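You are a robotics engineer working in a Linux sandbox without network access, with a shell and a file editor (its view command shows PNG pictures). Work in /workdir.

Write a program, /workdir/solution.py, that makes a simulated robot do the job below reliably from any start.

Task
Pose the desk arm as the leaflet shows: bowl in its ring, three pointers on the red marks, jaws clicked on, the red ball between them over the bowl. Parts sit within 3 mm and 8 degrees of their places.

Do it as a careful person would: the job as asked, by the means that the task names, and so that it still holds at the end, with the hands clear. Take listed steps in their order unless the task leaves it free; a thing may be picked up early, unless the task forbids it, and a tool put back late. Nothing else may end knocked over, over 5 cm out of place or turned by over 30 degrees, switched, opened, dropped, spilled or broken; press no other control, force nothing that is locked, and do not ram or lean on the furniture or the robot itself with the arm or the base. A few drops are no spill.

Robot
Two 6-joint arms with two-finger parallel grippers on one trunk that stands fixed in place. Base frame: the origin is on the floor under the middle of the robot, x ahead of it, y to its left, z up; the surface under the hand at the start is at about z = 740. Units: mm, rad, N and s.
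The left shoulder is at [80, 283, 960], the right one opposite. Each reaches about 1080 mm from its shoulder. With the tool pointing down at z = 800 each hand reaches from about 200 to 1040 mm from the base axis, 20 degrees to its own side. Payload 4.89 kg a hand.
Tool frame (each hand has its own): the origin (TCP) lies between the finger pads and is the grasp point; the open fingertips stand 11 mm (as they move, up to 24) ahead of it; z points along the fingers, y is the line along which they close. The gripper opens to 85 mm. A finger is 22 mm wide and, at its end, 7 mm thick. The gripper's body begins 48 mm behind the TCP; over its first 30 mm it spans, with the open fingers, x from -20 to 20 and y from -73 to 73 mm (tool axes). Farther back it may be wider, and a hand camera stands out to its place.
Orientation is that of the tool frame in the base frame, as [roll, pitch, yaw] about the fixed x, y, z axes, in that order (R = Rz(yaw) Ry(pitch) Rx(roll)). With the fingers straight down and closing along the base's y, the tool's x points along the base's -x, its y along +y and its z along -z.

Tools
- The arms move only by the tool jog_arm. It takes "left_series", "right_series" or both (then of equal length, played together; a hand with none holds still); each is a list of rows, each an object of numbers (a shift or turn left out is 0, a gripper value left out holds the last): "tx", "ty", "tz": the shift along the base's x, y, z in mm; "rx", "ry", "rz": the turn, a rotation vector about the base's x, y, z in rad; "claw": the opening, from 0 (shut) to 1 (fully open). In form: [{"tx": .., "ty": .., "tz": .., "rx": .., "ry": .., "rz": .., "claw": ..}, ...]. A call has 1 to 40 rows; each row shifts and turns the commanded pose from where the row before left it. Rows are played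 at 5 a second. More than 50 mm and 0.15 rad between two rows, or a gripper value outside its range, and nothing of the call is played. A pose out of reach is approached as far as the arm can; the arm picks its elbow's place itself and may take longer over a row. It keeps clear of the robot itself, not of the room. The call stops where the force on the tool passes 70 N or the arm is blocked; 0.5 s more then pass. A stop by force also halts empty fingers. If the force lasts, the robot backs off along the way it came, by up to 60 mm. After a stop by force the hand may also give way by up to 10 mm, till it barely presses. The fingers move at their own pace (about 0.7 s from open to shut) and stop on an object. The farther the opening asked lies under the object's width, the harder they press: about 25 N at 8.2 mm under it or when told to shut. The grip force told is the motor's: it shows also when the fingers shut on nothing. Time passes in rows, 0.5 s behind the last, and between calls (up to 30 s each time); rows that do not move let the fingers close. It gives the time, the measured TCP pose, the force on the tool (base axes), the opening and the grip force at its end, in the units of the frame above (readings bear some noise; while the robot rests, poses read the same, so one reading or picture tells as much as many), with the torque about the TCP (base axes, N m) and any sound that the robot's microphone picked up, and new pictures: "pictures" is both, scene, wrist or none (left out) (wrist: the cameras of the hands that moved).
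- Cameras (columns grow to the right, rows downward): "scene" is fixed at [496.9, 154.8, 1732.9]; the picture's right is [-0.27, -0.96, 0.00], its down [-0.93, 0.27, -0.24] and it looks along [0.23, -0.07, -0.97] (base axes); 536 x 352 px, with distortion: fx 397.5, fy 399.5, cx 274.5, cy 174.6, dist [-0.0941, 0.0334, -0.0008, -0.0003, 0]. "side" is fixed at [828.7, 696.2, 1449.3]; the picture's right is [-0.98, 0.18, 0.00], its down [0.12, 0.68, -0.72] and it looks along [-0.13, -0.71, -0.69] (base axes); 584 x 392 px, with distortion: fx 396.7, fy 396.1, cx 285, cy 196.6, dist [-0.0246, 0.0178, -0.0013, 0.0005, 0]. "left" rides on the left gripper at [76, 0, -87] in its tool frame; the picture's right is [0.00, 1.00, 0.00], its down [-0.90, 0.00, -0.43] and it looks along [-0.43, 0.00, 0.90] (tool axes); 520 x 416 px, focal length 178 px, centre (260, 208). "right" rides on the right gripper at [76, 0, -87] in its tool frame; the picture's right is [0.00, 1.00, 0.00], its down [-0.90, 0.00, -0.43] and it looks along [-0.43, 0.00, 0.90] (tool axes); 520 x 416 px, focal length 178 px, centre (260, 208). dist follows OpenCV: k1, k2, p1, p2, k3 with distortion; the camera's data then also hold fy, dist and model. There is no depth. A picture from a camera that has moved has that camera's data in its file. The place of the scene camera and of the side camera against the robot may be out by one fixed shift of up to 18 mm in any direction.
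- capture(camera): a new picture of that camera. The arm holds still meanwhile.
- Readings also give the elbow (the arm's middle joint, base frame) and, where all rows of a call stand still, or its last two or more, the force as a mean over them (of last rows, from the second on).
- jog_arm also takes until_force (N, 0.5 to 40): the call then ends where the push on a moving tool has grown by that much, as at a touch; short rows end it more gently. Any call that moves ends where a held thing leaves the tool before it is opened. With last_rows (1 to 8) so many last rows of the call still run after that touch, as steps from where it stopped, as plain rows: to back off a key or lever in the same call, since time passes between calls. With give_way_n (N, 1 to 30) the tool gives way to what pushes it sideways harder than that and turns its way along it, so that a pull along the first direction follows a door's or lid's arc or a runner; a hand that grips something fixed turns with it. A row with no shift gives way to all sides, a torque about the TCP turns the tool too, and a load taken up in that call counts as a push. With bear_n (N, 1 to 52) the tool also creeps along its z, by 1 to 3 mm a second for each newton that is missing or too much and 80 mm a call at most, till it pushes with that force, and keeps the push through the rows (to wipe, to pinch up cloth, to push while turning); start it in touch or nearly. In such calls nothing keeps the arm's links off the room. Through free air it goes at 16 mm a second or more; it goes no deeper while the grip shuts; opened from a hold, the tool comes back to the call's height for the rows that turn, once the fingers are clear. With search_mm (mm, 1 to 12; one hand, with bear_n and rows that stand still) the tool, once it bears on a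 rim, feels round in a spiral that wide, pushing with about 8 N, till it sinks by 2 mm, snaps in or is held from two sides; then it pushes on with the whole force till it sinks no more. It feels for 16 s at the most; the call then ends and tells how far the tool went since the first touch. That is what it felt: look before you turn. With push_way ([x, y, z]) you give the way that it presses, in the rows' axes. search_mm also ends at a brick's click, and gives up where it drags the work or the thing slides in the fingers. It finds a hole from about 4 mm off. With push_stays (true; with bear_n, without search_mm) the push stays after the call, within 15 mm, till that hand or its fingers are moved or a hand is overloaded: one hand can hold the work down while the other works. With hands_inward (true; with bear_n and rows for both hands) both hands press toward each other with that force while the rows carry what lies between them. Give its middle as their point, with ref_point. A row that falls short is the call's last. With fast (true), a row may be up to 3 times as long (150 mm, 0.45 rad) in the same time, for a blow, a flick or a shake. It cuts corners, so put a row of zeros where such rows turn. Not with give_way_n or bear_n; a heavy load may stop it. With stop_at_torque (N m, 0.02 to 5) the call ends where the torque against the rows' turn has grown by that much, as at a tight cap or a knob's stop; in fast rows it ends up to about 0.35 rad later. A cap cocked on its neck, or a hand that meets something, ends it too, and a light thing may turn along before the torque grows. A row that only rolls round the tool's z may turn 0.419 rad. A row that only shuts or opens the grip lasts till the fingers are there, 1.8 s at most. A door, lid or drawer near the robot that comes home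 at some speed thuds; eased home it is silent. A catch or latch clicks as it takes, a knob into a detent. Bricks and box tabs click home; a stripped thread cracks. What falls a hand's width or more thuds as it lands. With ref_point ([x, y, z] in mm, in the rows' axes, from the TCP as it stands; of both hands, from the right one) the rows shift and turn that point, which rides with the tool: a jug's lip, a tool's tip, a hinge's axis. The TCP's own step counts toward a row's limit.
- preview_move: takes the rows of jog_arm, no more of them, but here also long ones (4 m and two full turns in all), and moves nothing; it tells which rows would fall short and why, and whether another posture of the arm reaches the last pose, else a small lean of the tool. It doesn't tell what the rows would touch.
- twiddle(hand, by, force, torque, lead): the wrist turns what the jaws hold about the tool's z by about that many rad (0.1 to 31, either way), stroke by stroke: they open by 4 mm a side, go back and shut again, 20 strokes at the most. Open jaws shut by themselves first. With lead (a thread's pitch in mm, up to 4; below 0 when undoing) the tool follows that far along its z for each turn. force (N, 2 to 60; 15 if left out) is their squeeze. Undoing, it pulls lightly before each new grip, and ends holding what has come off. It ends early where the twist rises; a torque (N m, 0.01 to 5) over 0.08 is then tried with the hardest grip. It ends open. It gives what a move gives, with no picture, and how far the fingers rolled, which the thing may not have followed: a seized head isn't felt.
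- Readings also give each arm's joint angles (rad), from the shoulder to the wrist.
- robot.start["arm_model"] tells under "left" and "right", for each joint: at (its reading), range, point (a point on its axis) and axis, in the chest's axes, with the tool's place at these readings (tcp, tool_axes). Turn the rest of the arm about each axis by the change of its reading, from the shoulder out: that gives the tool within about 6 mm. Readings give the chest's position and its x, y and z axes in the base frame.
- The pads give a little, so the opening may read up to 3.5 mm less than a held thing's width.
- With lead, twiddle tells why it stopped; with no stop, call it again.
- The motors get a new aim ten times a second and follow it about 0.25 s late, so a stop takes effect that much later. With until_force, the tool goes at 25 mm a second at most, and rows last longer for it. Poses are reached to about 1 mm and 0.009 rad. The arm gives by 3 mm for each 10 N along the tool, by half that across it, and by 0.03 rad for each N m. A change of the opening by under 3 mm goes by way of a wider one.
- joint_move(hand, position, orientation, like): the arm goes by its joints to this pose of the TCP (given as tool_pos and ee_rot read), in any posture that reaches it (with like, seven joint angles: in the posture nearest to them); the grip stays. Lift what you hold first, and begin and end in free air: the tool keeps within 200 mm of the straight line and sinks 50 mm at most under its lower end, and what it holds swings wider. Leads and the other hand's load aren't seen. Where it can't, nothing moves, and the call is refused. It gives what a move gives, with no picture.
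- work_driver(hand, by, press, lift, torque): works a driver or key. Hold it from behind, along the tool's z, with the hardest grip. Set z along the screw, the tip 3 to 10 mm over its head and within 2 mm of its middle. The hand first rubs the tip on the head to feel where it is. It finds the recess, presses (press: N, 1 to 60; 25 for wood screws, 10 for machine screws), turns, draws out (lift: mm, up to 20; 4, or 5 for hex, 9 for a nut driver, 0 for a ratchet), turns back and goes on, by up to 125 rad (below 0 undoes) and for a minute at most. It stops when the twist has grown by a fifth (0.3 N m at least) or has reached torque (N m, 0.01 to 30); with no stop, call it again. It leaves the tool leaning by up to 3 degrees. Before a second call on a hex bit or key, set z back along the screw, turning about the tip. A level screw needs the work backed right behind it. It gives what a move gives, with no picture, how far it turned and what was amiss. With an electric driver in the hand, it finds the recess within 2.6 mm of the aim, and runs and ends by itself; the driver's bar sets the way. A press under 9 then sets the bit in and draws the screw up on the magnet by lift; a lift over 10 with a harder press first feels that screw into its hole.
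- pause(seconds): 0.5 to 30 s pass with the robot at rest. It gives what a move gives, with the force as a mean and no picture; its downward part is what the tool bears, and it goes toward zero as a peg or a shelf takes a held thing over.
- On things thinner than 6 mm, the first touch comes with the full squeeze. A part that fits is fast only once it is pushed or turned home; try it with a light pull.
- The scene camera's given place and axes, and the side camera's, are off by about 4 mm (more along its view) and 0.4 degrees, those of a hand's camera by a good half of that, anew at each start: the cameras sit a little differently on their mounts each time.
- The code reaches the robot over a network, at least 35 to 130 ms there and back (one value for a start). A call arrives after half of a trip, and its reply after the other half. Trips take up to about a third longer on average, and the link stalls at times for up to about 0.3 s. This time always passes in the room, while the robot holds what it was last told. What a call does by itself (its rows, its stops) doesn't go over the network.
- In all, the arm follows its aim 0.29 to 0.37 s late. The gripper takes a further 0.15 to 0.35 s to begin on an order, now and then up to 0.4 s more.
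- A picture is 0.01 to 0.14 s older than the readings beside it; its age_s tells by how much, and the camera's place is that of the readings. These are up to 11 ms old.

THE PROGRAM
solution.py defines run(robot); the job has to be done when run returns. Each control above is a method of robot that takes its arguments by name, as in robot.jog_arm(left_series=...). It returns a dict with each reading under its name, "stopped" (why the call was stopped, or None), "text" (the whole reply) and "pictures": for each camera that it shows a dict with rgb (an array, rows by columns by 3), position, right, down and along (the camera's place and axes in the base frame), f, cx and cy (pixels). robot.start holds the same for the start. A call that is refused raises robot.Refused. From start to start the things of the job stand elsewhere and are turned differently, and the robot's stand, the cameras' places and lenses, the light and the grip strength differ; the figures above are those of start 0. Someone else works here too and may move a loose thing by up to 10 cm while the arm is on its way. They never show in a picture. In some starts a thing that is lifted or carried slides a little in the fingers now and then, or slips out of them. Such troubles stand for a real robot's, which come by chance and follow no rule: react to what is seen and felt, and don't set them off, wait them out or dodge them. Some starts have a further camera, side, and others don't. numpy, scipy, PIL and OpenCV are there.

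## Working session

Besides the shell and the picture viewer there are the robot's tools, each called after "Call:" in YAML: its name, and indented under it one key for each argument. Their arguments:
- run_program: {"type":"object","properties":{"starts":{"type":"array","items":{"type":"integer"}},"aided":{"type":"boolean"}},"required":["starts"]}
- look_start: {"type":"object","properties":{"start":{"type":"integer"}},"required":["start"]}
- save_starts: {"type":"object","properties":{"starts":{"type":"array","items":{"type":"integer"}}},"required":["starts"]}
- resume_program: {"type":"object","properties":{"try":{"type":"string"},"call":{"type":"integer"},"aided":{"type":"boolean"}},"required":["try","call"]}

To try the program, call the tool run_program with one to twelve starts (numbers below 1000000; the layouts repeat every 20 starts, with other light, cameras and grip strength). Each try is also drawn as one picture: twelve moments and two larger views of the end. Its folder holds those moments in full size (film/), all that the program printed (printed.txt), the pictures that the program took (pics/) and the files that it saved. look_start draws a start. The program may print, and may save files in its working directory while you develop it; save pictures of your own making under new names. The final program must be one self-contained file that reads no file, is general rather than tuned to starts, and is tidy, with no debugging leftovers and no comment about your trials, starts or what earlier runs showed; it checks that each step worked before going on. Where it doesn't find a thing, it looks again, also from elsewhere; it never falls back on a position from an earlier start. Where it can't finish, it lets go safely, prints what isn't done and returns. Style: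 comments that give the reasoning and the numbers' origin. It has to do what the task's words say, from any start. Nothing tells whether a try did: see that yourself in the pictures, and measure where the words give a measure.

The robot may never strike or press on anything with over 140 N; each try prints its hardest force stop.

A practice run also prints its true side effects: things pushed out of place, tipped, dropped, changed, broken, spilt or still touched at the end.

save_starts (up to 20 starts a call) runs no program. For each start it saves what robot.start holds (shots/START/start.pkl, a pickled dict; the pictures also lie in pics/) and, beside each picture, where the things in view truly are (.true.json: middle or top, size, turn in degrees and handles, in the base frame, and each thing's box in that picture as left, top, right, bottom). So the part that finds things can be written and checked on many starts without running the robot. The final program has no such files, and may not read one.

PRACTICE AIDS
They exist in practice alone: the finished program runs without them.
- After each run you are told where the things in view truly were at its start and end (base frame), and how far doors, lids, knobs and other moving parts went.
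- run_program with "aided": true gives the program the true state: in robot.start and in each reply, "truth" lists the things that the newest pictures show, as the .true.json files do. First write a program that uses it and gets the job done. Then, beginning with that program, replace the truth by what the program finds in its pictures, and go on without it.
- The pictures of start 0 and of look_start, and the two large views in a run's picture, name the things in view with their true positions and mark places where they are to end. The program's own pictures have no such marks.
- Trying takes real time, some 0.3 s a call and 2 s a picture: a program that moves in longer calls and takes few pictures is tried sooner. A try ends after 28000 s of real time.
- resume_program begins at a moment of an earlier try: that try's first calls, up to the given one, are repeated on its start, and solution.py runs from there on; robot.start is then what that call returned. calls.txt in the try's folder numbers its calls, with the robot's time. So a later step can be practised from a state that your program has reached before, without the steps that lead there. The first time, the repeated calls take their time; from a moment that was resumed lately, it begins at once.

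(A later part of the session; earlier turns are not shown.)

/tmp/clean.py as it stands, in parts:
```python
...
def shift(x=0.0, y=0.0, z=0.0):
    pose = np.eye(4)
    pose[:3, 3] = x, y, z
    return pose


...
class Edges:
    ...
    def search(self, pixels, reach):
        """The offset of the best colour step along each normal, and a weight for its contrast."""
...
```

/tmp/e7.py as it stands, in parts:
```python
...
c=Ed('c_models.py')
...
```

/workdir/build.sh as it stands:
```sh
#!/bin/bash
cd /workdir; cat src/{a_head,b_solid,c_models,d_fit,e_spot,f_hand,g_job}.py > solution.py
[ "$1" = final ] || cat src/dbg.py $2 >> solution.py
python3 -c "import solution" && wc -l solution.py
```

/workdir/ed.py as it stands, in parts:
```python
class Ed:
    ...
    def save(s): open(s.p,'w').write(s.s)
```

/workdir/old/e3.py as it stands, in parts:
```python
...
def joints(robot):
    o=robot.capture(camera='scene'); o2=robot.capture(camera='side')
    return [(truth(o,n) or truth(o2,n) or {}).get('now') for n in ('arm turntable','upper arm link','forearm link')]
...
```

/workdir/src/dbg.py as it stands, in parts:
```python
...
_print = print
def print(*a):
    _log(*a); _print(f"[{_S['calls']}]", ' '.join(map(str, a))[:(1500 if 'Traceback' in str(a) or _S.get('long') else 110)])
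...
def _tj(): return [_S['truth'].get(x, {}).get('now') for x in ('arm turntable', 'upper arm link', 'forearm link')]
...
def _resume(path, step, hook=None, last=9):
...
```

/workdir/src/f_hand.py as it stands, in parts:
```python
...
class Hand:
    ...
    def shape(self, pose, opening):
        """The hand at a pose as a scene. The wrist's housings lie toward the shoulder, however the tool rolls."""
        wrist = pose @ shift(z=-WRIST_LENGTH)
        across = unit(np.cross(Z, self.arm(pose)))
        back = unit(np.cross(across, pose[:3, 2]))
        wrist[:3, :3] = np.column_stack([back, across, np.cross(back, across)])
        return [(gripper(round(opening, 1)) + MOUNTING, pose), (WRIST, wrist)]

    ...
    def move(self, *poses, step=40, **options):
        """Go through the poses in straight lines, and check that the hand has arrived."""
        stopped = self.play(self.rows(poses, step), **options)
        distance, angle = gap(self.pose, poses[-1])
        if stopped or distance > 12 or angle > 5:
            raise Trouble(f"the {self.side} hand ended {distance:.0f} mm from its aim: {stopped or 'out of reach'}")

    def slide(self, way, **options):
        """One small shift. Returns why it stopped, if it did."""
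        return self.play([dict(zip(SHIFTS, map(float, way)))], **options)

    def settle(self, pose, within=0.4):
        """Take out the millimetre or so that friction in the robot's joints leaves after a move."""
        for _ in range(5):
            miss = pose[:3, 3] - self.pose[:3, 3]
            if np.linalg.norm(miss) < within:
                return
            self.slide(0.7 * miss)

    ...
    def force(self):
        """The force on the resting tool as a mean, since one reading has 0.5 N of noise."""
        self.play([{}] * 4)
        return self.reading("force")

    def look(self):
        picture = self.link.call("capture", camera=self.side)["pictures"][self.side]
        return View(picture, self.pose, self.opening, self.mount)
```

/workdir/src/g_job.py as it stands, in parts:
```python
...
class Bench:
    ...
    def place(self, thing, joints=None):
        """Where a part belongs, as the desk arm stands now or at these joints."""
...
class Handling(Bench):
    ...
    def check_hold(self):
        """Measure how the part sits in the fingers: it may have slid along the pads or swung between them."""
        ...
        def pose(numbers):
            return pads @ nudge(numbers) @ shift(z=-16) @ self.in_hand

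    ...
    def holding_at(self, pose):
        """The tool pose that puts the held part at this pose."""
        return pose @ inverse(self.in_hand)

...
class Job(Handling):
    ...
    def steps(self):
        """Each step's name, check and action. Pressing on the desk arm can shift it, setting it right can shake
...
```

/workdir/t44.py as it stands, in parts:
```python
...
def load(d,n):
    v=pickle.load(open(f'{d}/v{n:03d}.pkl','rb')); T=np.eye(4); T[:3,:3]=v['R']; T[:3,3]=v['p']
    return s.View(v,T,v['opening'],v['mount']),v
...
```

```bash
cd /workdir && ls runs/070_start2015/pics | grep png | sed -n '5,200p' | tr '\n' ' ' | cut -c1-400; python3 - <<'E'
import glob,os
from PIL import Image, ImageDraw
d='runs/070_start2015/'
caps=[l.split() for l in open(d+'calls.txt') if 'capture' in l]
pics=sorted(p for p in glob.glob(d+'pics/*.png') if not os.path.basename(p).startswith('000'))
print(len(caps),len(pics))
m={int(c[0]):p for c,p in zip(caps,pics)}
sel=[213,230,231,244,245,259,260,278,551,576,577,607,608,651,674,696]
W=Image.new('RGB',(4*390,4*312))
for k,n in enumerate(sel):
    im=Image.open(m[n]).convert('RGB').resize((390,312)); ImageDraw.Draw(im).text((5,5),str(n),fill=(255,255,0)); W.paste(im,(k%4*390,k//4*312))
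W.save('m2015.png')
E
```

```text
007_left.png 011_left.png 015_left.png 019_left.png 023_left.png 026_left.png 036_right.png 039_right.png 043_right.png 047_right.png 050_right.png 054_right.png 058_right.png 062_right.png 067_right.png 069_right.png 080_right.png 083_right.png 1017_left.png 1020_left.png 1023_left.png 1026_left.png 1029_left.png 1032_left.png 1035_left.png 1039_left.png 1041_left.png 1054_left.png 1077_left.png 
194 194
```

```bash
cd /workdir && awk '{n=substr($1,2)+0} n>=328 && n<=344' runs/071_start2017/log.txt | cut -c1-120; python3 - <<'E'
import glob,os,pickle
from PIL import Image, ImageDraw
d='runs/070_start2015/'
caps=[l.split() for l in open(d+'calls.txt') if 'capture' in l]
pics=sorted((p for p in glob.glob(d+'pics/*.png') if not os.path.basename(p).startswith('000')), key=lambda p:int(os.path.basename(p).split('_')[0]))
m={int(c[0]):p for c,p in zip(caps,pics)}
sel=[213,230,259,278,551,576,629,696,934]
W=Image.new('RGB',(4*390,3*312))
for k,n in enumerate(sel):
    im=Image.open(m[n]).convert('RGB').resize((390,312)); ImageDraw.Draw(im).text((5,5),str(n),fill=(255,255,0)); W.paste(im,(k%4*390,k//4*312))
for k,n in ((9,60),(10,61),(11,52)):
    v=pickle.load(open(f'runs/071_start2017/v{n:03d}.pkl','rb'))
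    im=Image.fromarray(v['rgb']).resize((390,312)); ImageDraw.Draw(im).text((5,5),f'2017 v{n}',fill=(255,255,0)); W.paste(im,(k%4*390,k//4*312))
W.save('m2015.png')
E
```

```text
[328 t548]   fit check_hold [60] [ 0.9  -0.77 -1.49  0.2   0.35  0.2 ] 0.96 
[328 t548] check_hold  [ 3.02 -0.34 31.9 ] rpy [180.   28.3   0.3] op 18.0
[332 t553]        [ 0.    0.14 14.12] [-0.32  0.39  0.29]
[333 t554]        [-0.12  0.28 11.91] [-0.32 -0.12 -1.11]
[334 t556]        [-0.09 -0.44 11.21] [2.56 0.05 1.75]
[335 t557]        [ 0.48  0.04 10.02] [ 2.2  -0.8   3.45]
[337 t560]        [0.58 0.01 9.43] [ 4.49 -0.36  3.19]
[339 t563]        [ 0.65 -1.03  8.23] [ 6.13 -0.69  4.63]
[341 t566]        [ 0.42 -0.76  7.62] [ 5.55 -0.95  4.72]
[343 t569]        [ 0.7  -0.62  5.73] [ 6.25 -0.61  4.63]
[344 t571] lower  [0.39 0.95 5.21] F [-0.8  6.1  4. ]
```

View /workdir/m2015.png

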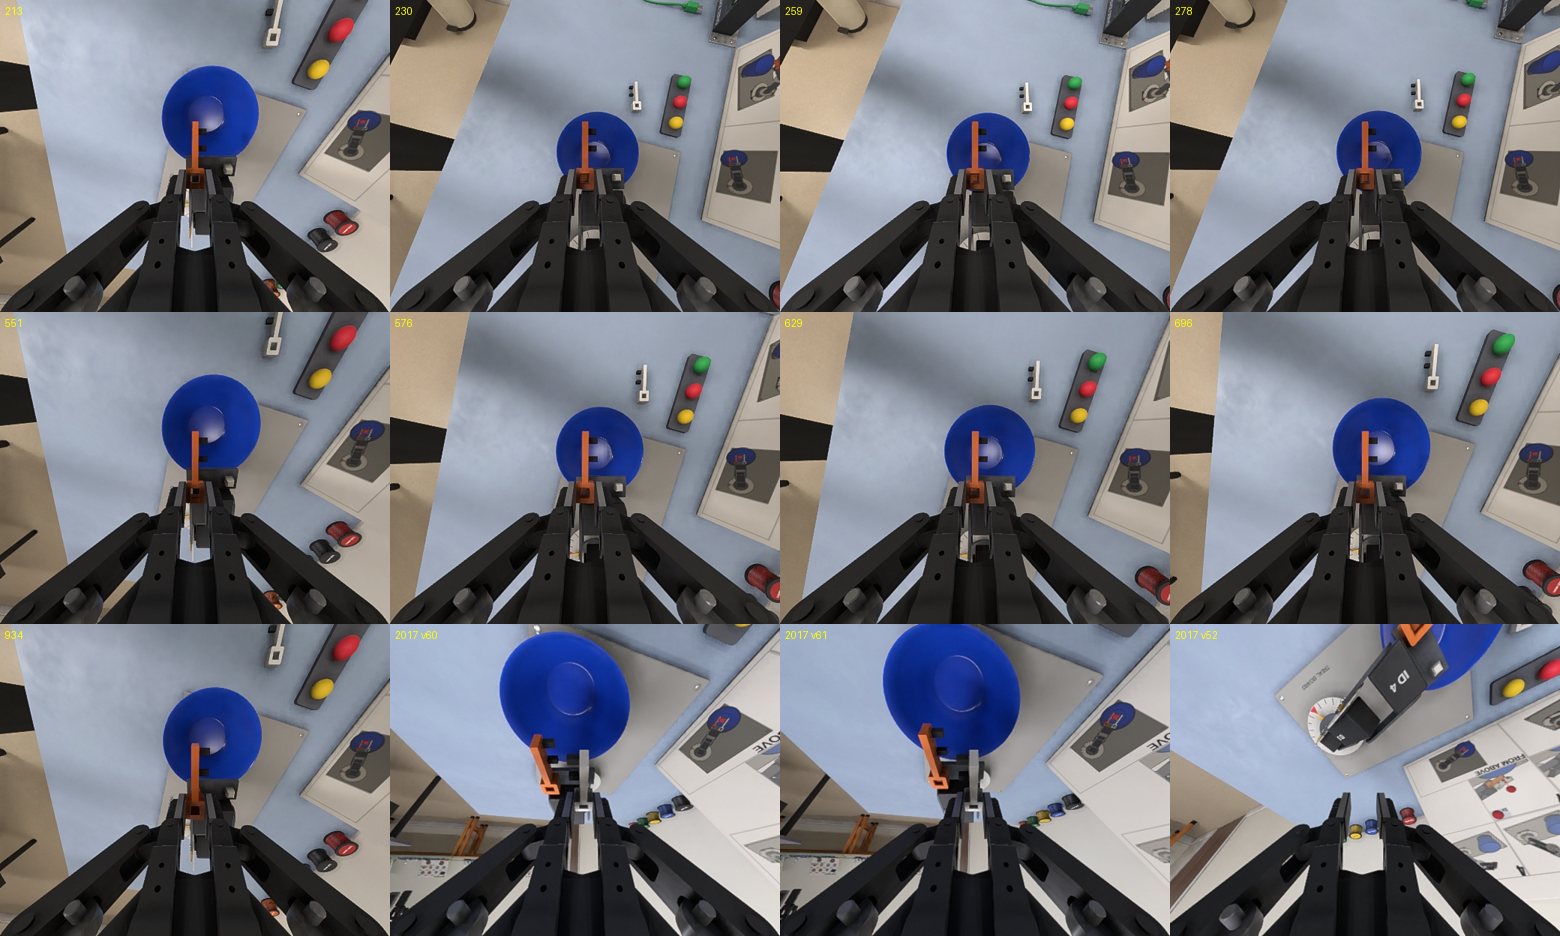

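```bash
cd /workdir && python3 - <<'E'
import glob,re
import numpy as np
num=lambda s:[float(x) for x in re.findall(r'-?\d+\.?\d*(?:e-?\d+)?',s)]
rows=[]
for f in sorted(glob.glob('runs/0[4-7]*/log.txt')):
    L=open(f).read().splitlines()
    held=None;fit=None;ch=None;steps=[];snap=False;pick=None
    for l in L:
        b=l.split('] ',1)[1] if '] ' in l else ''
        if b.startswith('pick ') and 'NONE' not in b: held=b.split()[1]; pick=num(b.split('jaw')[-1])[:6] if 'jaw' in b else None; k=0
        if b.startswith('check_hold'): ch=num(b)[:6]; steps=[]; snap=False
        if re.match(r' +\[',b): steps.append(num(b))
        if 'snap' in b: snap=True
        if b.startswith('lower') and steps and held in('orange','white') and pick:
            k+=1
            s=np.array(steps)
            rows.append((f.split('/')[1],held,k,snap,pick,ch,s)); steps=[]
print(len(rows),'first tries',sum(r[2]==1 for r in rows),'missed first',sum(r[2]==1 and not r[3] for r in rows))
for r in rows:
    if not r[3] or r[2]>1 or abs(r[5][4])>8:
        s=r[6]; low=s[(s[:,2]<8)&(s[:,2]>1)]
        print(r[0],r[1],r[2],'OK ' if r[3] else 'MISS','lean',round(r[4][4]),'->',round(r[5][4]),'slid',np.round(np.array(r[5][:3])-r[4][:3],1),'end',np.round(s[-1],1))
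ok=np.array([r[6][-1][:2] for r in rows if r[3] and abs(r[5][4])<8]); print('upright ok end xy',ok.mean(0),ok.std(0))
E
```

```text
219 first tries 209 missed first 10
040_start201 white 1 OK  lean 15 -> 15 slid [ 0.4  0.8 -1. ] end [ 0.8 -0.8 -0.6 -0.5  0.8 -0.2]
040_start226 white 1 MISS lean 0 -> -2 slid [-1.   0.5  5.5] end [ 0.8  0.6 -3.6 -0.3  0.3  0.9]
040_start226 white 2 OK  lean 0 -> -9 slid [-0.7  0.4  3.2] end [ 1.4  0.1 -2.3  1.9  0.6 -0.9]
041_start211 orange 1 OK  lean 15 -> 15 slid [ 0.2  0.2 -0.6] end [ 0.  -0.2  1.2  1.8  0.4 -0.3]
042_start301 white 1 OK  lean 15 -> 15 slid [ 0.3 -0.2 -0.9] end [ 1.4 -0.1 -2.3 -1.1 -0.4 -0.7]
042_start311 orange 1 OK  lean 28 -> 26 slid [-0.3 -0.1  0.1] end [-0.1  0.4 -1.7  0.5  0.4  0.5]
042_start311 white 1 OK  lean 15 -> 10 slid [-0.5 -0.5  0.1] end [ 0.3 -0.4 -0.4  0.8  1.   0.8]
043_start317 white 1 OK  lean 15 -> 15 slid [ 0.1 -0.4 -0.7] end [ 0.9  0.7 -1.2 -0.   1.  -0.3]
043_start318 orange 1 MISS lean 0 -> -4 slid [-0.8 -0.2 -0.8] end [ 0.7 -0.8 -3.9  1.7  0.2  3.2]
043_start318 orange 2 OK  lean 0 -> -4 slid [-0.7 -0.3 -1.1] end [ 0.8 -0.5 -0.3  1.3 -0.5  0.8]
043_start334 white 1 OK  lean 0 -> -16 slid [-1.3  0.8  3.1] end [ 1.6  0.9 -1.5  1.9 -0.8  1. ]
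046_start1017 white 1 OK  lean 15 -> 15 slid [ 0.6 -0.  -0.7] end [ 1.3  0.  -1.5  0.2  0.6  2.3]
047_start1017 orange 1 MISS lean 0 -> -3 slid [-0.8  0.1  1.1] end [ 1.2 -0.4 -3.8 -1.   0.1  1.7]
047_start1017 orange 2 OK  lean 0 -> -1 slid [0.6 0.1 0.9] end [ 1.3  0.1 -1.5  1.8  0.   1.4]
047_start1017 white 1 OK  lean 15 -> 14 slid [-0.2 -0.3 -0. ] end [ 0.4 -0.8 -1.4  0.8  1.4  1.1]
047_start301 white 1 OK  lean 15 -> 14 slid [-0.3 -0.3 -1.7] end [ 0.3 -0.5 -0.3  2.2  1.2 -0.5]
047_start311 orange 1 OK  lean 15 -> 15 slid [ 0.9  0.2 -1.1] end [ 0.9 -0.2 -0.5  2.1  0.   1. ]
047_start351 orange 1 OK  lean 15 -> 15 slid [0.6 0.3 0.6] end [ 0.4 -0.2 -1.1  3.9 -0.4  0.7]
047_start351 white 1 OK  lean 15 -> 15 slid [0.4 0.3 0.1] end [ 0.6  0.7 -1.8  0.3  1.6  1.8]
047_start357 white 1 OK  lean 15 -> 15 slid [ 0.6 -0.2 -0.2] end [ 0.8 -0.6 -0.6  0.2  1.9 -0.3]
054_start317 orange 1 OK  lean 15 -> 13 slid [ 0.2 -0.2 -0.1] end [ 0.9 -1.5 -1.7  1.8  1.6  0.9]
055_start317 orange 1 OK  lean 15 -> 15 slid [-0.  -1.   0.4] end [ 0.4  0.9 -1.3  2.  -0.6  0.1]
057_start317 white 1 OK  lean 28 -> 28 slid [-0.1 -0.4  0.2] end [-0.3 -0.3 -1.3  2.   1.3  0.1]
058_start317 white 1 OK  lean 28 -> 28 slid [-0.  -0.4 -0.3] end [ 0.6  0.1 -1.1 -0.1 -0.3 -0.8]
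059_start317 orange 1 OK  lean 15 -> 15 slid [-0.2 -0.3 -0.4] end [ 0.1 -0.  -1.4  3.1  0.6  1.4]
059_start317 white 1 OK  lean 28 -> 29 slid [ 0.1 -0.3 -0.3] end [ 0.5  0.  -1.2  2.1  1.  -0.5]
060_start401 orange 1 OK  lean 15 -> 14 slid [0.1 0.3 0.8] end [ 0.4 -0.8 -1.8 -0.2  1.3  0.8]
060_start401 white 1 OK  lean 28 -> 28 slid [ 0.1  0.8 -1.4] end [ 1.1 -0.2 -1.9  0.3  0.  -0.2]
060_start402 white 1 OK  lean 15 -> 15 slid [ 0.2  0.5 -0.7] end [ 0.3 -0.5 -0.4 -0.1  0.2  1.3]
060_start408 white 1 OK  lean 15 -> 15 slid [-0.1 -0.3 -0.6] end [ 0.9  1.  -1.5  0.3  0.   1.3]
060_start411 orange 1 OK  lean 28 -> 27 slid [-0.2 -0.3  0.7] end [-0.1  0.3 -1.9 -0.6 -0.4 -0.6]
060_start411 white 1 OK  lean 28 -> 29 slid [ 1.2 -0.2 -0.5] end [ 2.1  0.7 -2.8  1.1 -0.4  0.5]
060_start412 orange 1 OK  lean 15 -> 14 slid [ 0.5  0.3 -0.1] end [ 0.9  0.5 -2.7  0.3 -0.8  0.2]
060_start412 white 1 OK  lean 15 -> 15 slid [-0.   0.  -0.9] end [ 0.8 -0.5 -1.8  0.9  0.4  2.7]
060_start419 orange 1 OK  lean 15 -> 15 slid [ 0.3 -0.4 -0.4] end [ 0.7 -0.1 -2.2  3.8  2.1  3. ]
060_start419 white 1 OK  lean 15 -> 15 slid [ 0.7 -0.6 -0.4] end [ 1.4 -0.2 -2.5  2.   0.8  1.2]
060_start421 orange 1 OK  lean 15 -> 15 slid [-0.2  0.1 -0.4] end [ 0.1 -0.4 -1.4 -0.4  0.7  0.2]
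060_start421 white 1 MISS lean 28 -> 29 slid [ 0.7  0.2 -0.8] end [ 0.7 -0.1  9.   4.5 -0.5  3. ]
060_start421 white 2 OK  lean 28 -> 24 slid [ 0.2 -0.1 -0.1] end [ 0.4 -0.8 -1.   0.8  1.1 -0.1]
061_start401 orange 1 OK  lean 15 -> 15 slid [ 0.5  0.6 -0. ] end [ 0.9 -0.6 -1.9  1.2  1.3  0.4]
061_start401 white 1 OK  lean 28 -> 28 slid [ 0.1  0.4 -1.3] end [ 0.5 -1.5 -0.9  1.7  1.4 -0.5]
061_start417 orange 1 OK  lean 15 -> 14 slid [-0.2  0.1 -0.4] end [ 0.1  0.9 -1.3  1.3 -2.3 -0.1]
061_start417 white 1 OK  lean 28 -> 27 slid [-0.   0.6 -1. ] end [0.4 0.8 0.8 3.6 0.7 4.4]
061_start431 orange 1 OK  lean 28 -> 27 slid [-0.4  0.4  0.5] end [ 0.3 -0.3 -2.3  1.4  1.3 -0.4]
061_start431 white 1 OK  lean 28 -> 29 slid [ 0.7  0.5 -0.2] end [ 1.   0.5 -2.   0.4  0.9  0.3]
061_start437 orange 1 OK  lean 15 -> 15 slid [-0.2  0.2  0.7] end [-0.2 -0.8 -1.6  3.1  2.5  1.1]
061_start437 white 1 OK  lean 28 -> 30 slid [ 0.8  0.3 -0.7] end [ 1.1 -0.4 -1.6  2.  -0.2 -0.4]
061_start439 orange 1 OK  lean 15 -> 14 slid [ 0.1 -0.1 -0.4] end [ 0.4  0.  -1.7 -0.9 -0.2  0.2]
061_start439 white 1 OK  lean 15 -> 14 slid [-0.3 -0.4  0.2] end [ 0.3 -0.4 -2.   1.5  0.7 -0.5]
061_start441 orange 1 OK  lean 15 -> 15 slid [ 0.1  0.4 -0. ] end [ 0.1  0.4 -0.9  0.  -0.6  0.5]
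061_start441 white 1 OK  lean 28 -> 27 slid [ 0.  -0.  -0.1] end [ 0.5 -0.4 -1.   1.9 -0.1  0. ]
061_start457 orange 1 OK  lean 15 -> 15 slid [ 0.4  0.2 -0.1] end [ 0.2  0.1 -1.4 -2.1 -0.9 -0.6]
061_start457 white 1 OK  lean 28 -> 28 slid [ 0.7 -0.4 -0.5] end [ 1.   0.5 -1.3  2.5 -2.1  0.1]
061_start461 orange 1 OK  lean 15 -> 15 slid [0.2 0.  0.2] end [ 0.4 -0.6  0.4  5.   1.2  1.2]
061_start461 white 1 OK  lean 28 -> 29 slid [0.3 0.  0.4] end [ 0.5 -0.9 -2.5 -1.4  1.  -0.2]
061_start477 orange 1 OK  lean 15 -> 16 slid [ 1.2 -0.1 -0.2] end [ 0.8  0.3 -1.2  1.6 -0.4 -1.2]
061_start477 white 1 MISS lean 28 -> 30 slid [ 1.5 -0.2 -1. ] end [ 0.5 -0.7  9.1  3.5  0.5  3.5]
061_start477 white 2 OK  lean 28 -> 28 slid [ 0.  -0.3  0.4] end [-0.1  0.2 -2.   2.6  0.3  0.3]
064_start1008 orange 1 MISS lean 0 -> 13 slid [ 3.9  0.  -2.9] end [ 0.9 -0.9  8.7  5.4  0.2  5.5]
064_start1008 orange 2 MISS lean 0 -> 3 slid [ 1.6 -0.1 -1.6] end [ 0.1 -0.4  9.9  3.8  0.1  4.4]
064_start1008 orange 3 OK  lean 0 -> 1 slid [ 0.6 -0.3 -0.9] end [-0.5  0.6 -0.7  0.9 -0.8 -0.8]
064_start1008 white 1 MISS lean 15 -> 16 slid [ 0.8 -0.  -1.4] end [ 1.3 -0.5  7.5  5.6 -1.4  4. ]
064_start1008 white 2 OK  lean 15 -> 15 slid [ 0.3 -0.1 -1.1] end [ 1.  -0.8 -2.  -1.3  0.7  0.5]
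064_start421 orange 1 OK  lean 15 -> 14 slid [-0.5 -0.6 -0.3] end [ 0.1  0.2 -0.8  5.   1.2  1. ]
064_start421 white 1 MISS lean 28 -> 29 slid [ 0.  -0.2 -1.8] end [ 0.3  0.1 10.1  2.7 -0.1  5. ]
064_start421 white 2 OK  lean 28 -> 28 slid [-0.1 -0.1 -1. ] end [ 0.6  1.  -1.7 -0.8  0.5 -0. ]
064_start457 orange 1 OK  lean 15 -> 16 slid [ 0.9 -0.1  0.6] end [ 1.3  0.5 -1.4  1.3  0.2  2.4]
064_start457 white 1 OK  lean 28 -> 26 slid [-0.6 -0.4  0.2] end [ 0.   0.  -1.1  1.6  0.1  1. ]
065_start502 white 1 OK  lean 15 -> 15 slid [ 0.8 -0.3 -0.9] end [ 1.1 -0.3 -0.3  3.4 -1.   0.8]
065_start506 white 1 OK  lean 15 -> 15 slid [ 0.  -0.3 -0.4] end [ 0.9  0.4 -1.5  3.2 -1.2  0.8]
065_start508 white 1 OK  lean 15 -> 14 slid [ 0.1 -0.  -0.1] end [ 0.8 -0.4 -1.1 -0.2  1.4 -0.7]
065_start511 orange 1 OK  lean 28 -> 29 slid [1.8 0.3 0.1] end [ 0.8  0.3  0.  -1.6  0.  -0.1]
065_start511 white 1 OK  lean 28 -> 29 slid [1.6 0.7 0.3] end [ 1.2 -0.1 -1.   0.4  0.1 -0.1]
065_start512 orange 1 OK  lean 14 -> 14 slid [-0.1 -0.  -1.1] end [ 0.5 -0.3  0.5  0.5  2.2  0.2]
065_start512 white 1 OK  lean 15 -> 15 slid [ 0.4  0.1 -0.8] end [ 0.8 -0.2 -0.   1.3 -0.2 -0.8]
066_start517 orange 1 OK  lean 15 -> 14 slid [ 0.   0.2 -1. ] end [ 1.   0.2 -1.4  0.7  0.  -1. ]
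066_start517 white 1 OK  lean 28 -> 28 slid [-0.2  0.3 -0.5] end [ 1.1  0.2 -1.6  1.   0.5  0.2]
066_start519 orange 1 OK  lean 15 -> 15 slid [ 0.9  0.5 -0. ] end [ 1.3  0.6 -1.7  2.9 -0.1  2.2]
066_start519 white 1 OK  lean 15 -> 15 slid [ 0.2  0.3 -1.3] end [ 1.9 -0.1 -1.   3.   0.2 -0.9]
066_start521 orange 1 OK  lean 15 -> 9 slid [-0.4 -0.1  0.6] end [ 0.6 -0.4 -1.7  2.3  0.6  0.1]
066_start521 white 1 OK  lean 28 -> 23 slid [-0.7  0.9  0.5] end [-0.2  0.1 -1.6 -0.5  1.  -0.6]
066_start522 white 1 OK  lean 15 -> 15 slid [ 0.3 -0.1  0.5] end [ 1.   0.6 -1.6  1.2  0.6  2.4]
071_start2017 orange 1 OK  lean 15 -> 15 slid [-0.3 -0.2 -1.7] end [ 0.4  0.1 -0.2  2.3  0.   2.5]
071_start2017 white 1 MISS lean 28 -> 28 slid [ 1.  -0.8 -1.5] end [ 0.7 -0.6  5.7  6.2 -0.6  4.6]
071_start2017 white 1 MISS lean 28 -> 29 slid [ 1.1 -0.5 -1.9] end [ 0.8 -0.   8.5  4.  -0.7  5.1]
071_start2017 white 2 OK  lean 28 -> 28 slid [-0.  -0.9 -1.3] end [ 0.6 -0.3 -0.9 -0.3  0.7  2.3]
upright ok end xy [0.44117647 0.01279412] [0.36831704 0.60499355]
```

```bash
cd /workdir && cat src/x3.py; cat queue.txt; cat ed.py; grep -n "STATE check_hold" runs/071_start2015/log.txt runs/071_start2013/log.txt runs/071_start2017/log.txt | cut -c1-90
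```

```text
_run3 = run
def run(robot):
    lines = open('/workdir/queue.txt').read().splitlines(); open('/workdir/queue.txt', 'w').write('\n'.join(lines[1:]))
    _print(lines[0]); exec(lines[0]); _run3(robot)
class Ed:
    def __init__(s,p): s.p='/workdir/src/'+p; s.s=open(s.p).read()
    def rep(s,a,b):
        assert s.s.count(a)==1,(s.s.count(a),a); s.s=s.s.replace(a,b); s.save()
    def between(s,a,b,new):
        assert s.s.count(a)==1,(s.s.count(a),a); i=s.s.index(a); k=s.s.index(b,i); s.s=s.s[:i]+new+s.s[k:]; s.save()
    def save(s): open(s.p,'w').write(s.s)
runs/071_start2015/log.txt:16:[67 t143] STATE check_hold 
runs/071_start2015/log.txt:19:[70 t145] STATE check_hold 
runs/071_start2015/log.txt:63:[176 t326] STATE check_hold 
runs/071_start2015/log.txt:104:[235 t431] STATE check_hold 
runs/071_start2015/log.txt:161:[340 t599] STATE check_hold 
runs/071_start2013/log.txt:27:[84 t169] STATE check_hold 
runs/071_start2013/log.txt:47:[87 t172] STATE check_hold 
runs/071_start2013/log.txt:173:[305 t500] STATE check_hold 
runs/071_start2013/log.txt:211:[358 t588] STATE check_hold 
runs/071_start2013/log.txt:264:[451 t736] STATE check_hold 
runs/071_start2017/log.txt:16:[72 t133] STATE check_hold 
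runs/071_start2017/log.txt:19:[75 t135] STATE check_hold 
runs/071_start2017/log.txt:239:[263 t451] STATE check_hold 
runs/071_start2017/log.txt:277:[327 t548] STATE check_hold 
runs/071_start2017/log.txt:329:[346 t574] STATE check_hold 
runs/071_start2017/log.txt:451:[471 t803] STATE check_hold 
runs/071_start2017/log.txt:461:[484 t819] STATE check_hold 
runs/071_start2017/log.txt:535:[654 t1057] STATE check_hold 
```

```bash
cd /workdir && cat > src/x5.py <<'E'
def _scan(offsets):
    def hook(job):
        hand, jaw = job.hand, job.held
        job.check_hold(); j0, t0 = job.joints.copy(), np.array(_tj(), float)
        for o in offsets:
            hand.look(); job.joints = j0 + np.array(_tj(), float) - t0
            seat = job.place(jaw) @ shift(*o); F = seat[:3, :3].T; aim = job.holding_at(seat)
            hand.move(shift(z=14) @ aim, step=3); hand.settle(shift(z=14) @ aim, 0.3); free = hand.force(); out = []
            for _ in range(20):
                miss = aim[:3, 3] - hand.pose[:3, 3]; push = hand.force() - free
                out.append((F @ -miss, F @ push))
                if push[2] > 1.6 or -miss[2] < 5: break
                hand.slide([*0.4 * miss[:2], -0.8])
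            first = next((x for x in out if np.linalg.norm(x[1]) > 1.0), out[-1])
            _print(o, np.round(np.array(_tj(), float) - t0, 1), 'first', first[0].round(1) + [*o, 0], first[1].round(1), 'last', out[-1][0].round(1) + [*o, 0], out[-1][1].round(1))
            hand.move(shift(z=15 + miss[2]) @ hand.pose, step=3)
        job.park = lambda: None
    return hook
_XS = [(x, 0) for x in (0.8, 1.6, 0, 2.4, -0.8, 3.2, -1.6, 4)] + [(0.8, y) for y in (1, -1, 2, -2, 3, -3)]
E
cat src/x3.py >> src/x5.py; ./build.sh dev src/x5.py; cat > queue.txt <<'E'
_resume('071_start2017/s327.pkl', 0, _scan(_XS), 0)
_resume('071_start2015/s176.pkl', 0, _scan(_XS), 0)
E
```

```text
1542 solution.py
```

Call:
resume_program:
  try: "071_start2017"
  call: 327
  aided: true

```text
start 2017: the program ran to its end; ended at 951 s after 280 calls; force stops 0; side effects: ta jaw white is still touched; picture: runs/072_start2017/film.png
truly, at the start (base frame, mm): target bowl middle [833.0, -326.0, 778.0], turned -110.0 degrees; red trial ball middle [915.0, 205.0, 758.0], turned 90.0 degrees; orange jaw middle [773.0, 174.0, 748.0], turned 100.0 degrees; white jaw middle [831.0, 186.0, 748.0], turned 109.0 degrees; green bus lead middle [803.0, 500.0, 743.0]; green bus plug middle [904.0, 474.0, 747.0], turned -90.0 degrees; green trial ball middle [915.0, 255.0, 758.0], turned 90.0 degrees; green bus plug middle [904.0, 526.0, 747.0], turned -90.0 degrees; white bus lead middle [803.0, 630.0, 743.0]; arm turntable middle [814.0, -155.0, 794.0], turned to -30.0 degrees (shut -60.0, open 75.0); yellow trial ball middle [915.0, 155.0, 758.0], turned 90.0 degrees; white bus plug middle [904.0, 604.0, 747.0], turned -90.0 degrees; upper arm link middle [851.0, -91.0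, 810.0], turned to -0.0 degrees (shut -5.0, open 100.0)
truly, at the end (base frame, mm): target bowl middle [764.0, 38.0, 786.0], turned -112.0 degrees; red trial ball middle [915.0, 205.0, 758.0], turned 90.0 degrees; orange jaw middle [751.0, 20.0, 842.0], turned 135.0 degrees; white jaw middle [789.0, 29.0, 857.0], turned 136.0 degrees; forearm link middle [782.0, -27.0, 854.0], turned to 52.5 degrees (shut -20.0, open 90.0); upper arm link middle [799.0, -98.0, 854.0], turned to 37.1 degrees (shut -5.0, open 100.0); arm turntable middle [814.0, -155.0, 794.0], turned to 14.6 degrees (shut -60.0, open 75.0); yellow trial ball middle [915.0, 155.0, 758.0], turned 90.0 degrees; green trial ball middle [915.0, 255.0, 758.0], turned 90.0 degrees; leaflet middle [1069.0, 144.0, 873.0], turned -86.0 degrees; red wire reel middle [1195.0, -130.0, 759.0], turned -90.0 degrees
truly, parts that move: arm turntable turns from -60 (shut) to 75 (open) degrees: -30 at the start, -30.2 to 15.6 on the way, 14.6 at the end; upper arm link turns from -5 (shut) to 100 (open) degrees: -0 at the start, -0.1 to 45.9 on the way, 37.1 at the end; forearm link turns from -20 (shut) to 90 (open) degrees: 0 at the start, -1.3 to 52.5 on the way, 52.5 at the end
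_resume('071_start2017/s327.pkl', 0, _scan(_XS), 0)
(0.8, 0) [ 0.1 -0.4  0.4] first [ 0.4 -0.2 11.4] [ 0.6  1.1 -0.4] last [1.  0.3 4.7] [0.5 0.9 0.2]
(1.6, 0) [ 0.1 -0.5  0.4] first [ 1.3 -0.2 14.3] [-1.1 -0.7  0.2] last [ 1.2  0.1 11.7] [-1.1 -0.   1.8]
(0, 0) [ 0.  -0.9  1.1] first [ 0.   0.  11.7] [-0.3 -0.1 -1.3] last [-0.2 -0.3 10. ] [2.  0.4 1.9]
(2.4, 0) [ 0.1 -2.3  2. ] first [ 1.5 -0.3 13.7] [-0.6  0.9 -0.8] last [2.4 0.5 4.4] [-3.7  0.7 -1.3]
(-0.8, 0) [ 0.2 -2.6  2.3] first [-1.9 -0.8 13.3] [0.5 0.2 1. ] last [-2.3 -0.3 12.7] [-0.2  0.4  2.7]
(3.2, 0) [ 0.4 -4.1  3.3] first [ 1.4  0.4 13. ] [ 1.2 -0.7 -0.1] last [2.4 0.6 4.6] [-2.5  0.2  0.4]
(-1.6, 0) [ 0.3 -4.3  3.6] first [-3.4 -0.6 13.6] [-0.5 -1.2 -0.6] last [-3.2  0.3 13. ] [0.8 0.  1.8]
(4, 0) [ 0.2 -4.5  3.8] first [ 2.2 -0.8 11.2] [-1.6 -0.2  1.8] last [ 2.2 -0.8 11.2] [-1.6 -0.2  1.8]
(0.8, 1) [ 0.3 -5.2  4.7] first [-1.5  0.7 13.9] [ 0.5 -1.2 -0.1] last [-0.4  0.8  9.6] [ 3.9 -1.3  2.9]
(0.8, -1) [ 0.1 -5.6  5.3] first [-1.6 -0.9 13. ] [ 1.2 -0.5  0.1] last [-1.5 -1.1 11.9] [1.6 0.2 2.7]
(0.8, 2) [ 0.1 -6.2  5.9] first [-2.4  2.6 13. ] [-0.7 -0.5  1.4] last [-1.6  2.8 11.7] [0.9 0.3 1.9]
(0.8, -2) [ 0.  -6.5  6.4] first [-1.3 -2.5 13. ] [0.4 1.  1.3] last [-1.5 -2.  11.7] [2.6 0.2 2.4]
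(0.8, 3) [-0.1 -6.9  6.8] first [-1.8  3.5 13.5] [-1.2 -0.6  0.7] last [-1.9  3.  12.7] [-1.2 -1.   1.5]
(0.8, -3) [-0.3 -7.5  7.4] first [-2.2 -3.  12.5] [-0.8 -0.6  1.5] last [-2.1 -3.3 11.6] [-0.3 -1.2  2. ]
[280] real 630 cpu 2 pics 15
```

Call:
resume_program:
  try: "071_start2015"
  call: 176
  aided: true

```text
start 2015: the program ran to its end; ended at 973 s after 397 calls; force stops 0; side effects: ta jaw orange is still touched; picture: runs/073_start2015/film.png
truly, at the start (base frame, mm): target bowl middle [743.0, -293.0, 778.0], turned -30.0 degrees; red trial ball middle [865.0, 305.0, 758.0], turned 90.0 degrees; orange jaw middle [671.0, 283.0, 748.0], turned 120.0 degrees; white jaw middle [768.0, 295.0, 748.0], turned 135.0 degrees; arm turntable middle [764.0, -55.0, 794.0], turned to -30.0 degrees (shut -60.0, open 75.0); upper arm link middle [801.0, 9.0, 810.0], turned to -0.0 degrees (shut -5.0, open 100.0); forearm link middle [842.0, 79.0, 809.0], turned to 0.0 degrees (shut -20.0, open 90.0)
truly, at the end (base frame, mm): target bowl middle [713.0, 138.0, 786.0], turned -30.0 degrees; red trial ball middle [865.0, 305.0, 758.0], turned 90.0 degrees; orange jaw middle [699.0, 120.0, 859.0], turned 137.0 degrees; white jaw middle [768.0, 295.0, 748.0], turned 135.0 degrees; forearm link middle [728.0, 72.0, 855.0], turned to 52.1 degrees (shut -20.0, open 90.0); upper arm link middle [748.0, 1.0, 854.0], turned to 37.1 degrees (shut -5.0, open 100.0); arm turntable middle [764.0, -55.0, 794.0], turned to 16.1 degrees (shut -60.0, open 75.0); yellow trial ball middle [865.0, 255.0, 758.0], turned 90.0 degrees; green trial ball middle [865.0, 355.0, 758.0], turned 90.0 degrees; leaflet middle [1067.0, 275.0, 873.0],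 turned -92.0 degrees
truly, parts that move: arm turntable turns from -60 (shut) to 75 (open) degrees: -30 at the start, -30.3 to 16.4 on the way, 16.1 at the end; upper arm link turns from -5 (shut) to 100 (open) degrees: -0 at the start, -0.1 to 44.3 on the way, 37.1 at the end; forearm link turns from -20 (shut) to 90 (open) degrees: 0 at the start, -1.3 to 52.1 on the way, 52.1 at the end
_resume('071_start2015/s176.pkl', 0, _scan(_XS), 0)
(0.8, 0) [-0.1 -0.2  0.2] first [ 1.2  0.4 14. ] [-0.7 -1.6  0.4] last [ 0.9 -0.1  4.3] [-0.8 -1.6  1.1]
(1.6, 0) [-0.2 -1.   0.7] first [ 1.5  0.1 14.7] [ 1.5  0.4 -1.5] last [ 1.7 -0.1  4. ] [ 2.2 -0.1 -1. ]
(0, 0) [-0.2 -1.6  1.6] first [ 0.   0.  14.4] [-0.2  0.2 -1.2] last [0.2 0.  6.4] [4.1 0.1 2.7]
(2.4, 0) [-0.3 -2.3  2.1] first [ 2.5 -0.1 13.7] [1.9 0.2 0.7] last [2.2 0.5 6.7] [-1.5  0.4  1.9]
(-0.8, 0) [-0.2 -2.8  2.8] first [-2.1  0.1 14.2] [ 1.1  0.4 -0. ] last [-0.9 -0.5  8.1] [3.  0.5 1.9]
(3.2, 0) [-0.2 -3.3  3.2] first [ 1.6 -0.3  9. ] [-0.2 -0.2  1.4] last [2.4 0.3 8.4] [-1.6  1.2  1.6]
(-1.6, 0) [-0.3 -4.3  4.2] first [-3.  -0.6 14.1] [1.1 0.  0.3] last [-1.9 -0.2  7.6] [1.6 0.  2. ]
(4, 0) [-0.3 -4.6  4.4] first [ 1.6  0.9 13.3] [ 0.4 -1.4  0.2] last [2.7 0.  9.2] [-1.3 -1.1  1.9]
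(0.8, 1) [-0.1 -4.7  5. ] first [-0.8  1.3 13.9] [-0.9 -2.2 -0. ] last [0.2 0.9 4. ] [2.7 0.2 0.9]
(0.8, -1) [-0.3 -5.2  5.7] first [-2.4 -0.8 13.9] [ 0.9  0.  -0.9] last [-0.2 -0.7  6.9] [2.  0.1 2. ]
(0.8, 2) [ 0.  -5.8  6.4] first [-1.4  2.2 14.2] [ 0.4  1.5 -0.8] last [-0.4  2.   7.1] [4.1 1.7 2.7]
(0.8, -2) [ 0.  -6.   6.6] first [-1.9 -2.  13.7] [0.8 0.7 1.3] last [-1.6 -2.1 10.7] [ 1.  -0.5  2.1]
(0.8, 3) [ 0.8 -7.   8.1] first [-2.1  2.8 13.5] [-1.2 -0.9 -0.9] last [0.1 2.7 4.5] [ 3.3 -0.5  2.2]
(0.8, -3) [ 0.6 -7.2  8.3] first [-2.5 -2.6 13.7] [-1.4  0.9  0.1] last [-1.3 -2.5 10.1] [-0.9  0.1  1.5]
[397] real 542 cpu 2 pics 15
```

```bash
cd /workdir && python3 - <<'E'
import glob,re
import numpy as np
num=lambda s:[float(x) for x in re.findall(r'-?\d+\.?\d*(?:e-?\d+)?',s)]
B=[];S=[]
for f in sorted(glob.glob('runs/06[0-6]*/log.txt')+glob.glob('runs/071*/log.txt')):
    L=open(f).read().splitlines(); seq=[]
    groups={}
    for l in L:
        if 'examine bowl True' in l and '| rel' in l:
            r=num(l.split('| rel')[1].split('|')[0])
            if np.hypot(*r[:2])<8: seq.append(r[:3])
        m=re.search(r'fit read_joints \[(\d+)\] (.*)',l)
        if m: groups.setdefault(m.group(1),[]).append(num(m.group(2)))
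    if seq: B.append((f.split('/')[1],np.linalg.norm(seq,axis=1).round(1)))
    for k,g in groups.items():
        if len(g)>5:
            g=np.array([x for x in g if len(x)==7])
            if len(g): last=g[-13:]; best=last[last[:,3].argmax()]; S.append((f.split('/')[1],k,g[0][:4],best[:4],g[0][4:]))
first=np.array([b[1][0] for b in B]); print('first',np.sort(first)); print('last',np.sort([b[1][-1] for b in B]))
print([ (b[0],b[1]) for b in B if b[1].max()>1.7])
print(len(S))
for s in S[:25]: print(*s)
E
```

```text
first [0.3 0.3 0.4 0.5 0.6 0.6 0.6 0.6 0.6 0.6 0.7 0.7 0.8 0.8 0.8 0.9 0.9 0.9
 0.9 1.  1.1 1.1 1.2 1.2 1.2 1.2 1.2 1.2 1.2 1.2 1.3 1.4 1.4 1.4 1.4 1.4
 1.4 1.5 1.5 1.5 1.7 1.7 1.7 1.7 1.7 1.8 1.8 1.9 2.  2.1 2.1 2.1 2.6 2.6
 2.7 4.  4.2]
last [0.3 0.4 0.4 0.6 0.6 0.6 0.6 0.6 0.7 0.7 0.7 0.7 0.7 0.8 0.9 0.9 0.9 0.9
 0.9 0.9 1.  1.  1.  1.  1.  1.  1.1 1.1 1.1 1.1 1.3 1.3 1.3 1.3 1.3 1.3
 1.3 1.4 1.4 1.4 1.4 1.5 1.5 1.6 1.6 1.6 1.6 1.6 1.6 1.7 1.7 1.7 1.8 1.8
 1.9 2.  2.1]
[('060_start408', array([1.7, 1.8, 1.6])), ('060_start411', array([1.8, 1.9, 2. ])), ('060_start419', array([2.1, 1.2, 1. ])), ('060_start421', array([1.8, 0.9, 1.3])), ('061_start401', array([1.4, 1.9, 1.4])), ('061_start417', array([2.1, 2. , 1.6])), ('061_start431', array([0.9, 1.8, 1.3])), ('061_start437', array([1.4, 1.8, 1.7])), ('061_start441', array([2.6, 0.6, 0.8, 0.9])), ('061_start457', array([1.7, 1.7, 2.4, 2.1])), ('061_start477', array([0.9, 1. , 1.8])), ('064_start1010', array([4.2, 0.9, 0.5, 1.1])), ('065_start504', array([2.1, 0.7, 1. ])), ('065_start506', array([1.1, 1.8, 0.6])), ('065_start508', array([4. , 4. , 1.3, 1. , 0.6])), ('065_start511', array([1.9, 3.7, 1.4, 1.6])), ('065_start512', array([0.8, 2. , 1.3])), ('066_start513', array([1.7, 1.7, 1.8])), ('066_start515',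 array([2.7, 1.6, 1.6, 1.4])), ('066_start516', array([1.7, 1.8, 1.4])), ('066_start517', array([0.5, 1.7, 1.9])), ('066_start520', array([2.6, 1.7, 1.4, 0.9])), ('066_start522', array([2. , 1.6, 1.5]))]
31
060_start401 27 [-30.06  42.71  36.25   0.93] [-30.06  42.71  36.25   0.93] [-29.8  42.8  36.2]
060_start401 32 [-30.26  42.62  40.15   0.92] [-30.26  42.61  40.15   0.92] [-30.1  42.6  40.1]
061_start401 30 [-29.96  43.37  40.93   0.93] [-29.96  43.37  40.92   0.93] [-30.2  43.4  41.1]
061_start457 27 [-30.08  43.7   35.87   0.85] [-30.08  43.7   35.87   0.85] [-30.   43.5  35.6]
061_start457 30 [-30.02  43.15  40.91   0.87] [-30.02  43.15  40.91   0.87] [-29.9  42.9  40.5]
061_start477 68 [14.95 45.02 46.24  0.63] [14.95 45.03 46.24  0.63] [14.9 44.8 46. ]
061_start477 69 [14.62 44.69 45.14  0.67] [14.62 44.68 45.13  0.67] [14.9 45.  45.8]
061_start477 70 [15.13 44.8  45.32  0.68] [15.13 44.8  45.32  0.68] [15.4 45.  45.7]
061_start477 73 [14.9  44.95 45.86  0.64] [14.9  44.96 45.86  0.64] [15.  45.  45.7]
061_start477 74 [14.9  44.91 45.49  0.62] [14.9  44.91 45.49  0.61] [15.  45.  45.5]
061_start477 76 [15.23 45.01 45.25  0.66] [15.24 45.02 45.26  0.66] [15.4 45.1 45.4]
064_start1008 77 [14.89 45.1  45.2   0.66] [14.89 45.09 45.2   0.66] [15.  45.1 45.2]
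064_start457 39 [-30.28  43.26  35.65   0.85] [-30.29  43.25  35.64   0.85] [-30.2  43.   35.3]
064_start457 42 [-30.01  42.59  40.38   0.89] [-30.01  42.59  40.38   0.89] [-29.9  42.7  40.4]
065_start504 70 [15.17 45.23 45.8   0.65] [15.17 45.23 45.81  0.65] [14.6 45.2 45.8]
065_start504 73 [15.34 45.21 45.62  0.67] [15.34 45.21 45.61  0.67] [14.8 45.2 45.7]
066_start517 25 [-29.9   44.71  10.55   0.91] [-29.9   44.71  10.53   0.92] [-30.1  44.7  10.6]
066_start517 27 [-29.75  40.39  27.09   0.9 ] [-29.75  40.38  27.06   0.9 ] [-29.9  40.2  27. ]
066_start517 30 [-28.65  39.82  31.6    0.87] [-28.65  39.79  31.54   0.88] [-28.7  39.7  31.8]
066_start517 31 [-28.53  40.21  33.36   0.9 ] [-28.52  40.2   33.31   0.91] [-28.6  40.3  33.4]
066_start517 34 [-28.14  41.62  37.2    0.88] [-28.14  41.6   37.15   0.89] [-28.2  41.4  37. ]
066_start517 35 [-27.69  41.99  37.81   0.88] [-27.69  41.99  37.8    0.88] [-27.8  41.9  37.8]
066_start517 36 [-27.87  42.96  39.65   0.87] [-27.87  42.96  39.65   0.88] [-27.8  42.9  39.6]
066_start518 25 [-30.05  44.38  11.27   0.9 ] [-30.05  44.38  11.27   0.9 ] [-30.   44.1  10.7]
066_start518 28 [-30.04  43.2   39.54   0.91] [-30.05  43.2   39.54   0.91] [-30.   43.1  39.5]
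```

```bash
cd /workdir && python3 - <<'E'
import glob,re
import numpy as np
num=lambda s:[float(x) for x in re.findall(r'-?\d+\.?\d*(?:e-?\d+)?',s)]
R=[]
for f in sorted(glob.glob('runs/06[0-6]*/log.txt')+glob.glob('runs/071*/log.txt')):
    L=open(f).read().splitlines(); low=None; ch=None; boards={}
    for l in L:
        b=l.split('] ',1)[1] if '] ' in l else ''
        if b.startswith('calibrate True'): boards[b.split()[2]]=num(b)[:3]
        if b.startswith('check_hold'): ch=num(b)[:6]
        if b.startswith('lower'): low=num(b)[:6]
        if 'examine bowl True' in b and '| rel' in b and low:
            r=num(b.split('| rel')[1].split('|')[0]); p=num(b.split('| rel')[0])[:3]; t=num(b.split('| true')[1])[:2]
            P=np.round(np.array(boards['right'][:2])/5)*5+[-51.5,192.1]
            if np.hypot(*r[:2])<8: R.append(r[:3]+list(np.array(t)-P)+low[:3]+ch+list(np.array(boards['right'][:2])-np.round(np.array(boards['right'][:2])/5)*5))
            break
R=np.array(R); np.set_printoptions(precision=2,suppress=True,linewidth=160)
print(len(R)); print('meas',R[:,:3].mean(0),R[:,:3].std(0)); print('true',R[:,3:5].mean(0),R[:,3:5].std(0)); print('meas-true',(R[:,:2]-R[:,3:5]).mean(0),(R[:,:2]-R[:,3:5]).std(0))
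print('hand at touch',R[:,5:8].mean(0),R[:,5:8].std(0)); print('in hand',R[:,8:14].mean(0),R[:,8:14].std(0)); print('board err',R[:,14:].mean(0),R[:,14:].std(0))
print('corr true x',[round(np.corrcoef(R[:,3],R[:,k])[0,1],2) for k in range(R.shape[1])])
print('corr true y',[round(np.corrcoef(R[:,4],R[:,k])[0,1],2) for k in range(R.shape[1])])
print(np.sort(np.hypot(R[:,3],R[:,4])))
E
```

```text
57
meas [ 0.41  0.62 -0.23] [1.01 0.69 0.34]
true [0.54 0.5 ] [0.92 0.62]
meas-true [-0.13  0.13] [0.54 0.44]
hand at touch [-0.06 -0.03 -0.12] [0.37 0.34 1.17]
in hand [  0.99 -40.47  83.62  40.79 -15.98 -89.94] [  1.44   1.     1.33 174.72   0.76   1.29]
board err [-0.04 -0.03] [0.8  0.54]
corr true x [np.float64(0.85), np.float64(0.19), np.float64(0.09), np.float64(1.0), np.float64(0.06), np.float64(0.12), np.float64(-0.04), np.float64(0.72), np.float64(-0.0), np.float64(0.63), np.float64(-0.39), np.float64(0.23), np.float64(-0.7), np.float64(0.17), np.float64(0.07), np.float64(0.18)]
corr true y [np.float64(-0.03), np.float64(0.78), np.float64(0.12), np.float64(0.06), np.float64(1.0), np.float64(-0.27), np.float64(0.47), np.float64(0.21), np.float64(0.3), np.float64(0.08), np.float64(-0.21), np.float64(0.12), np.float64(-0.12), np.float64(-0.02), np.float64(-0.24), np.float64(0.01)]
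[0.51 0.51 0.51 0.51 0.51 0.51 0.51 0.51 0.51 0.51 0.51 0.51 0.51 0.51 1.03 1.03 1.03 1.03 1.03 1.03 1.03 1.03 1.03 1.03 1.03 1.03 1.03 1.03 1.03 1.03 1.03
 1.03 1.03 1.03 1.03 1.21 1.5  1.5  1.5  1.5  1.5  1.5  1.5  1.5  1.75 1.75 1.75 1.75 1.75 1.75 1.75 1.75 1.96 1.96 1.96 2.5  3.5 ]
```

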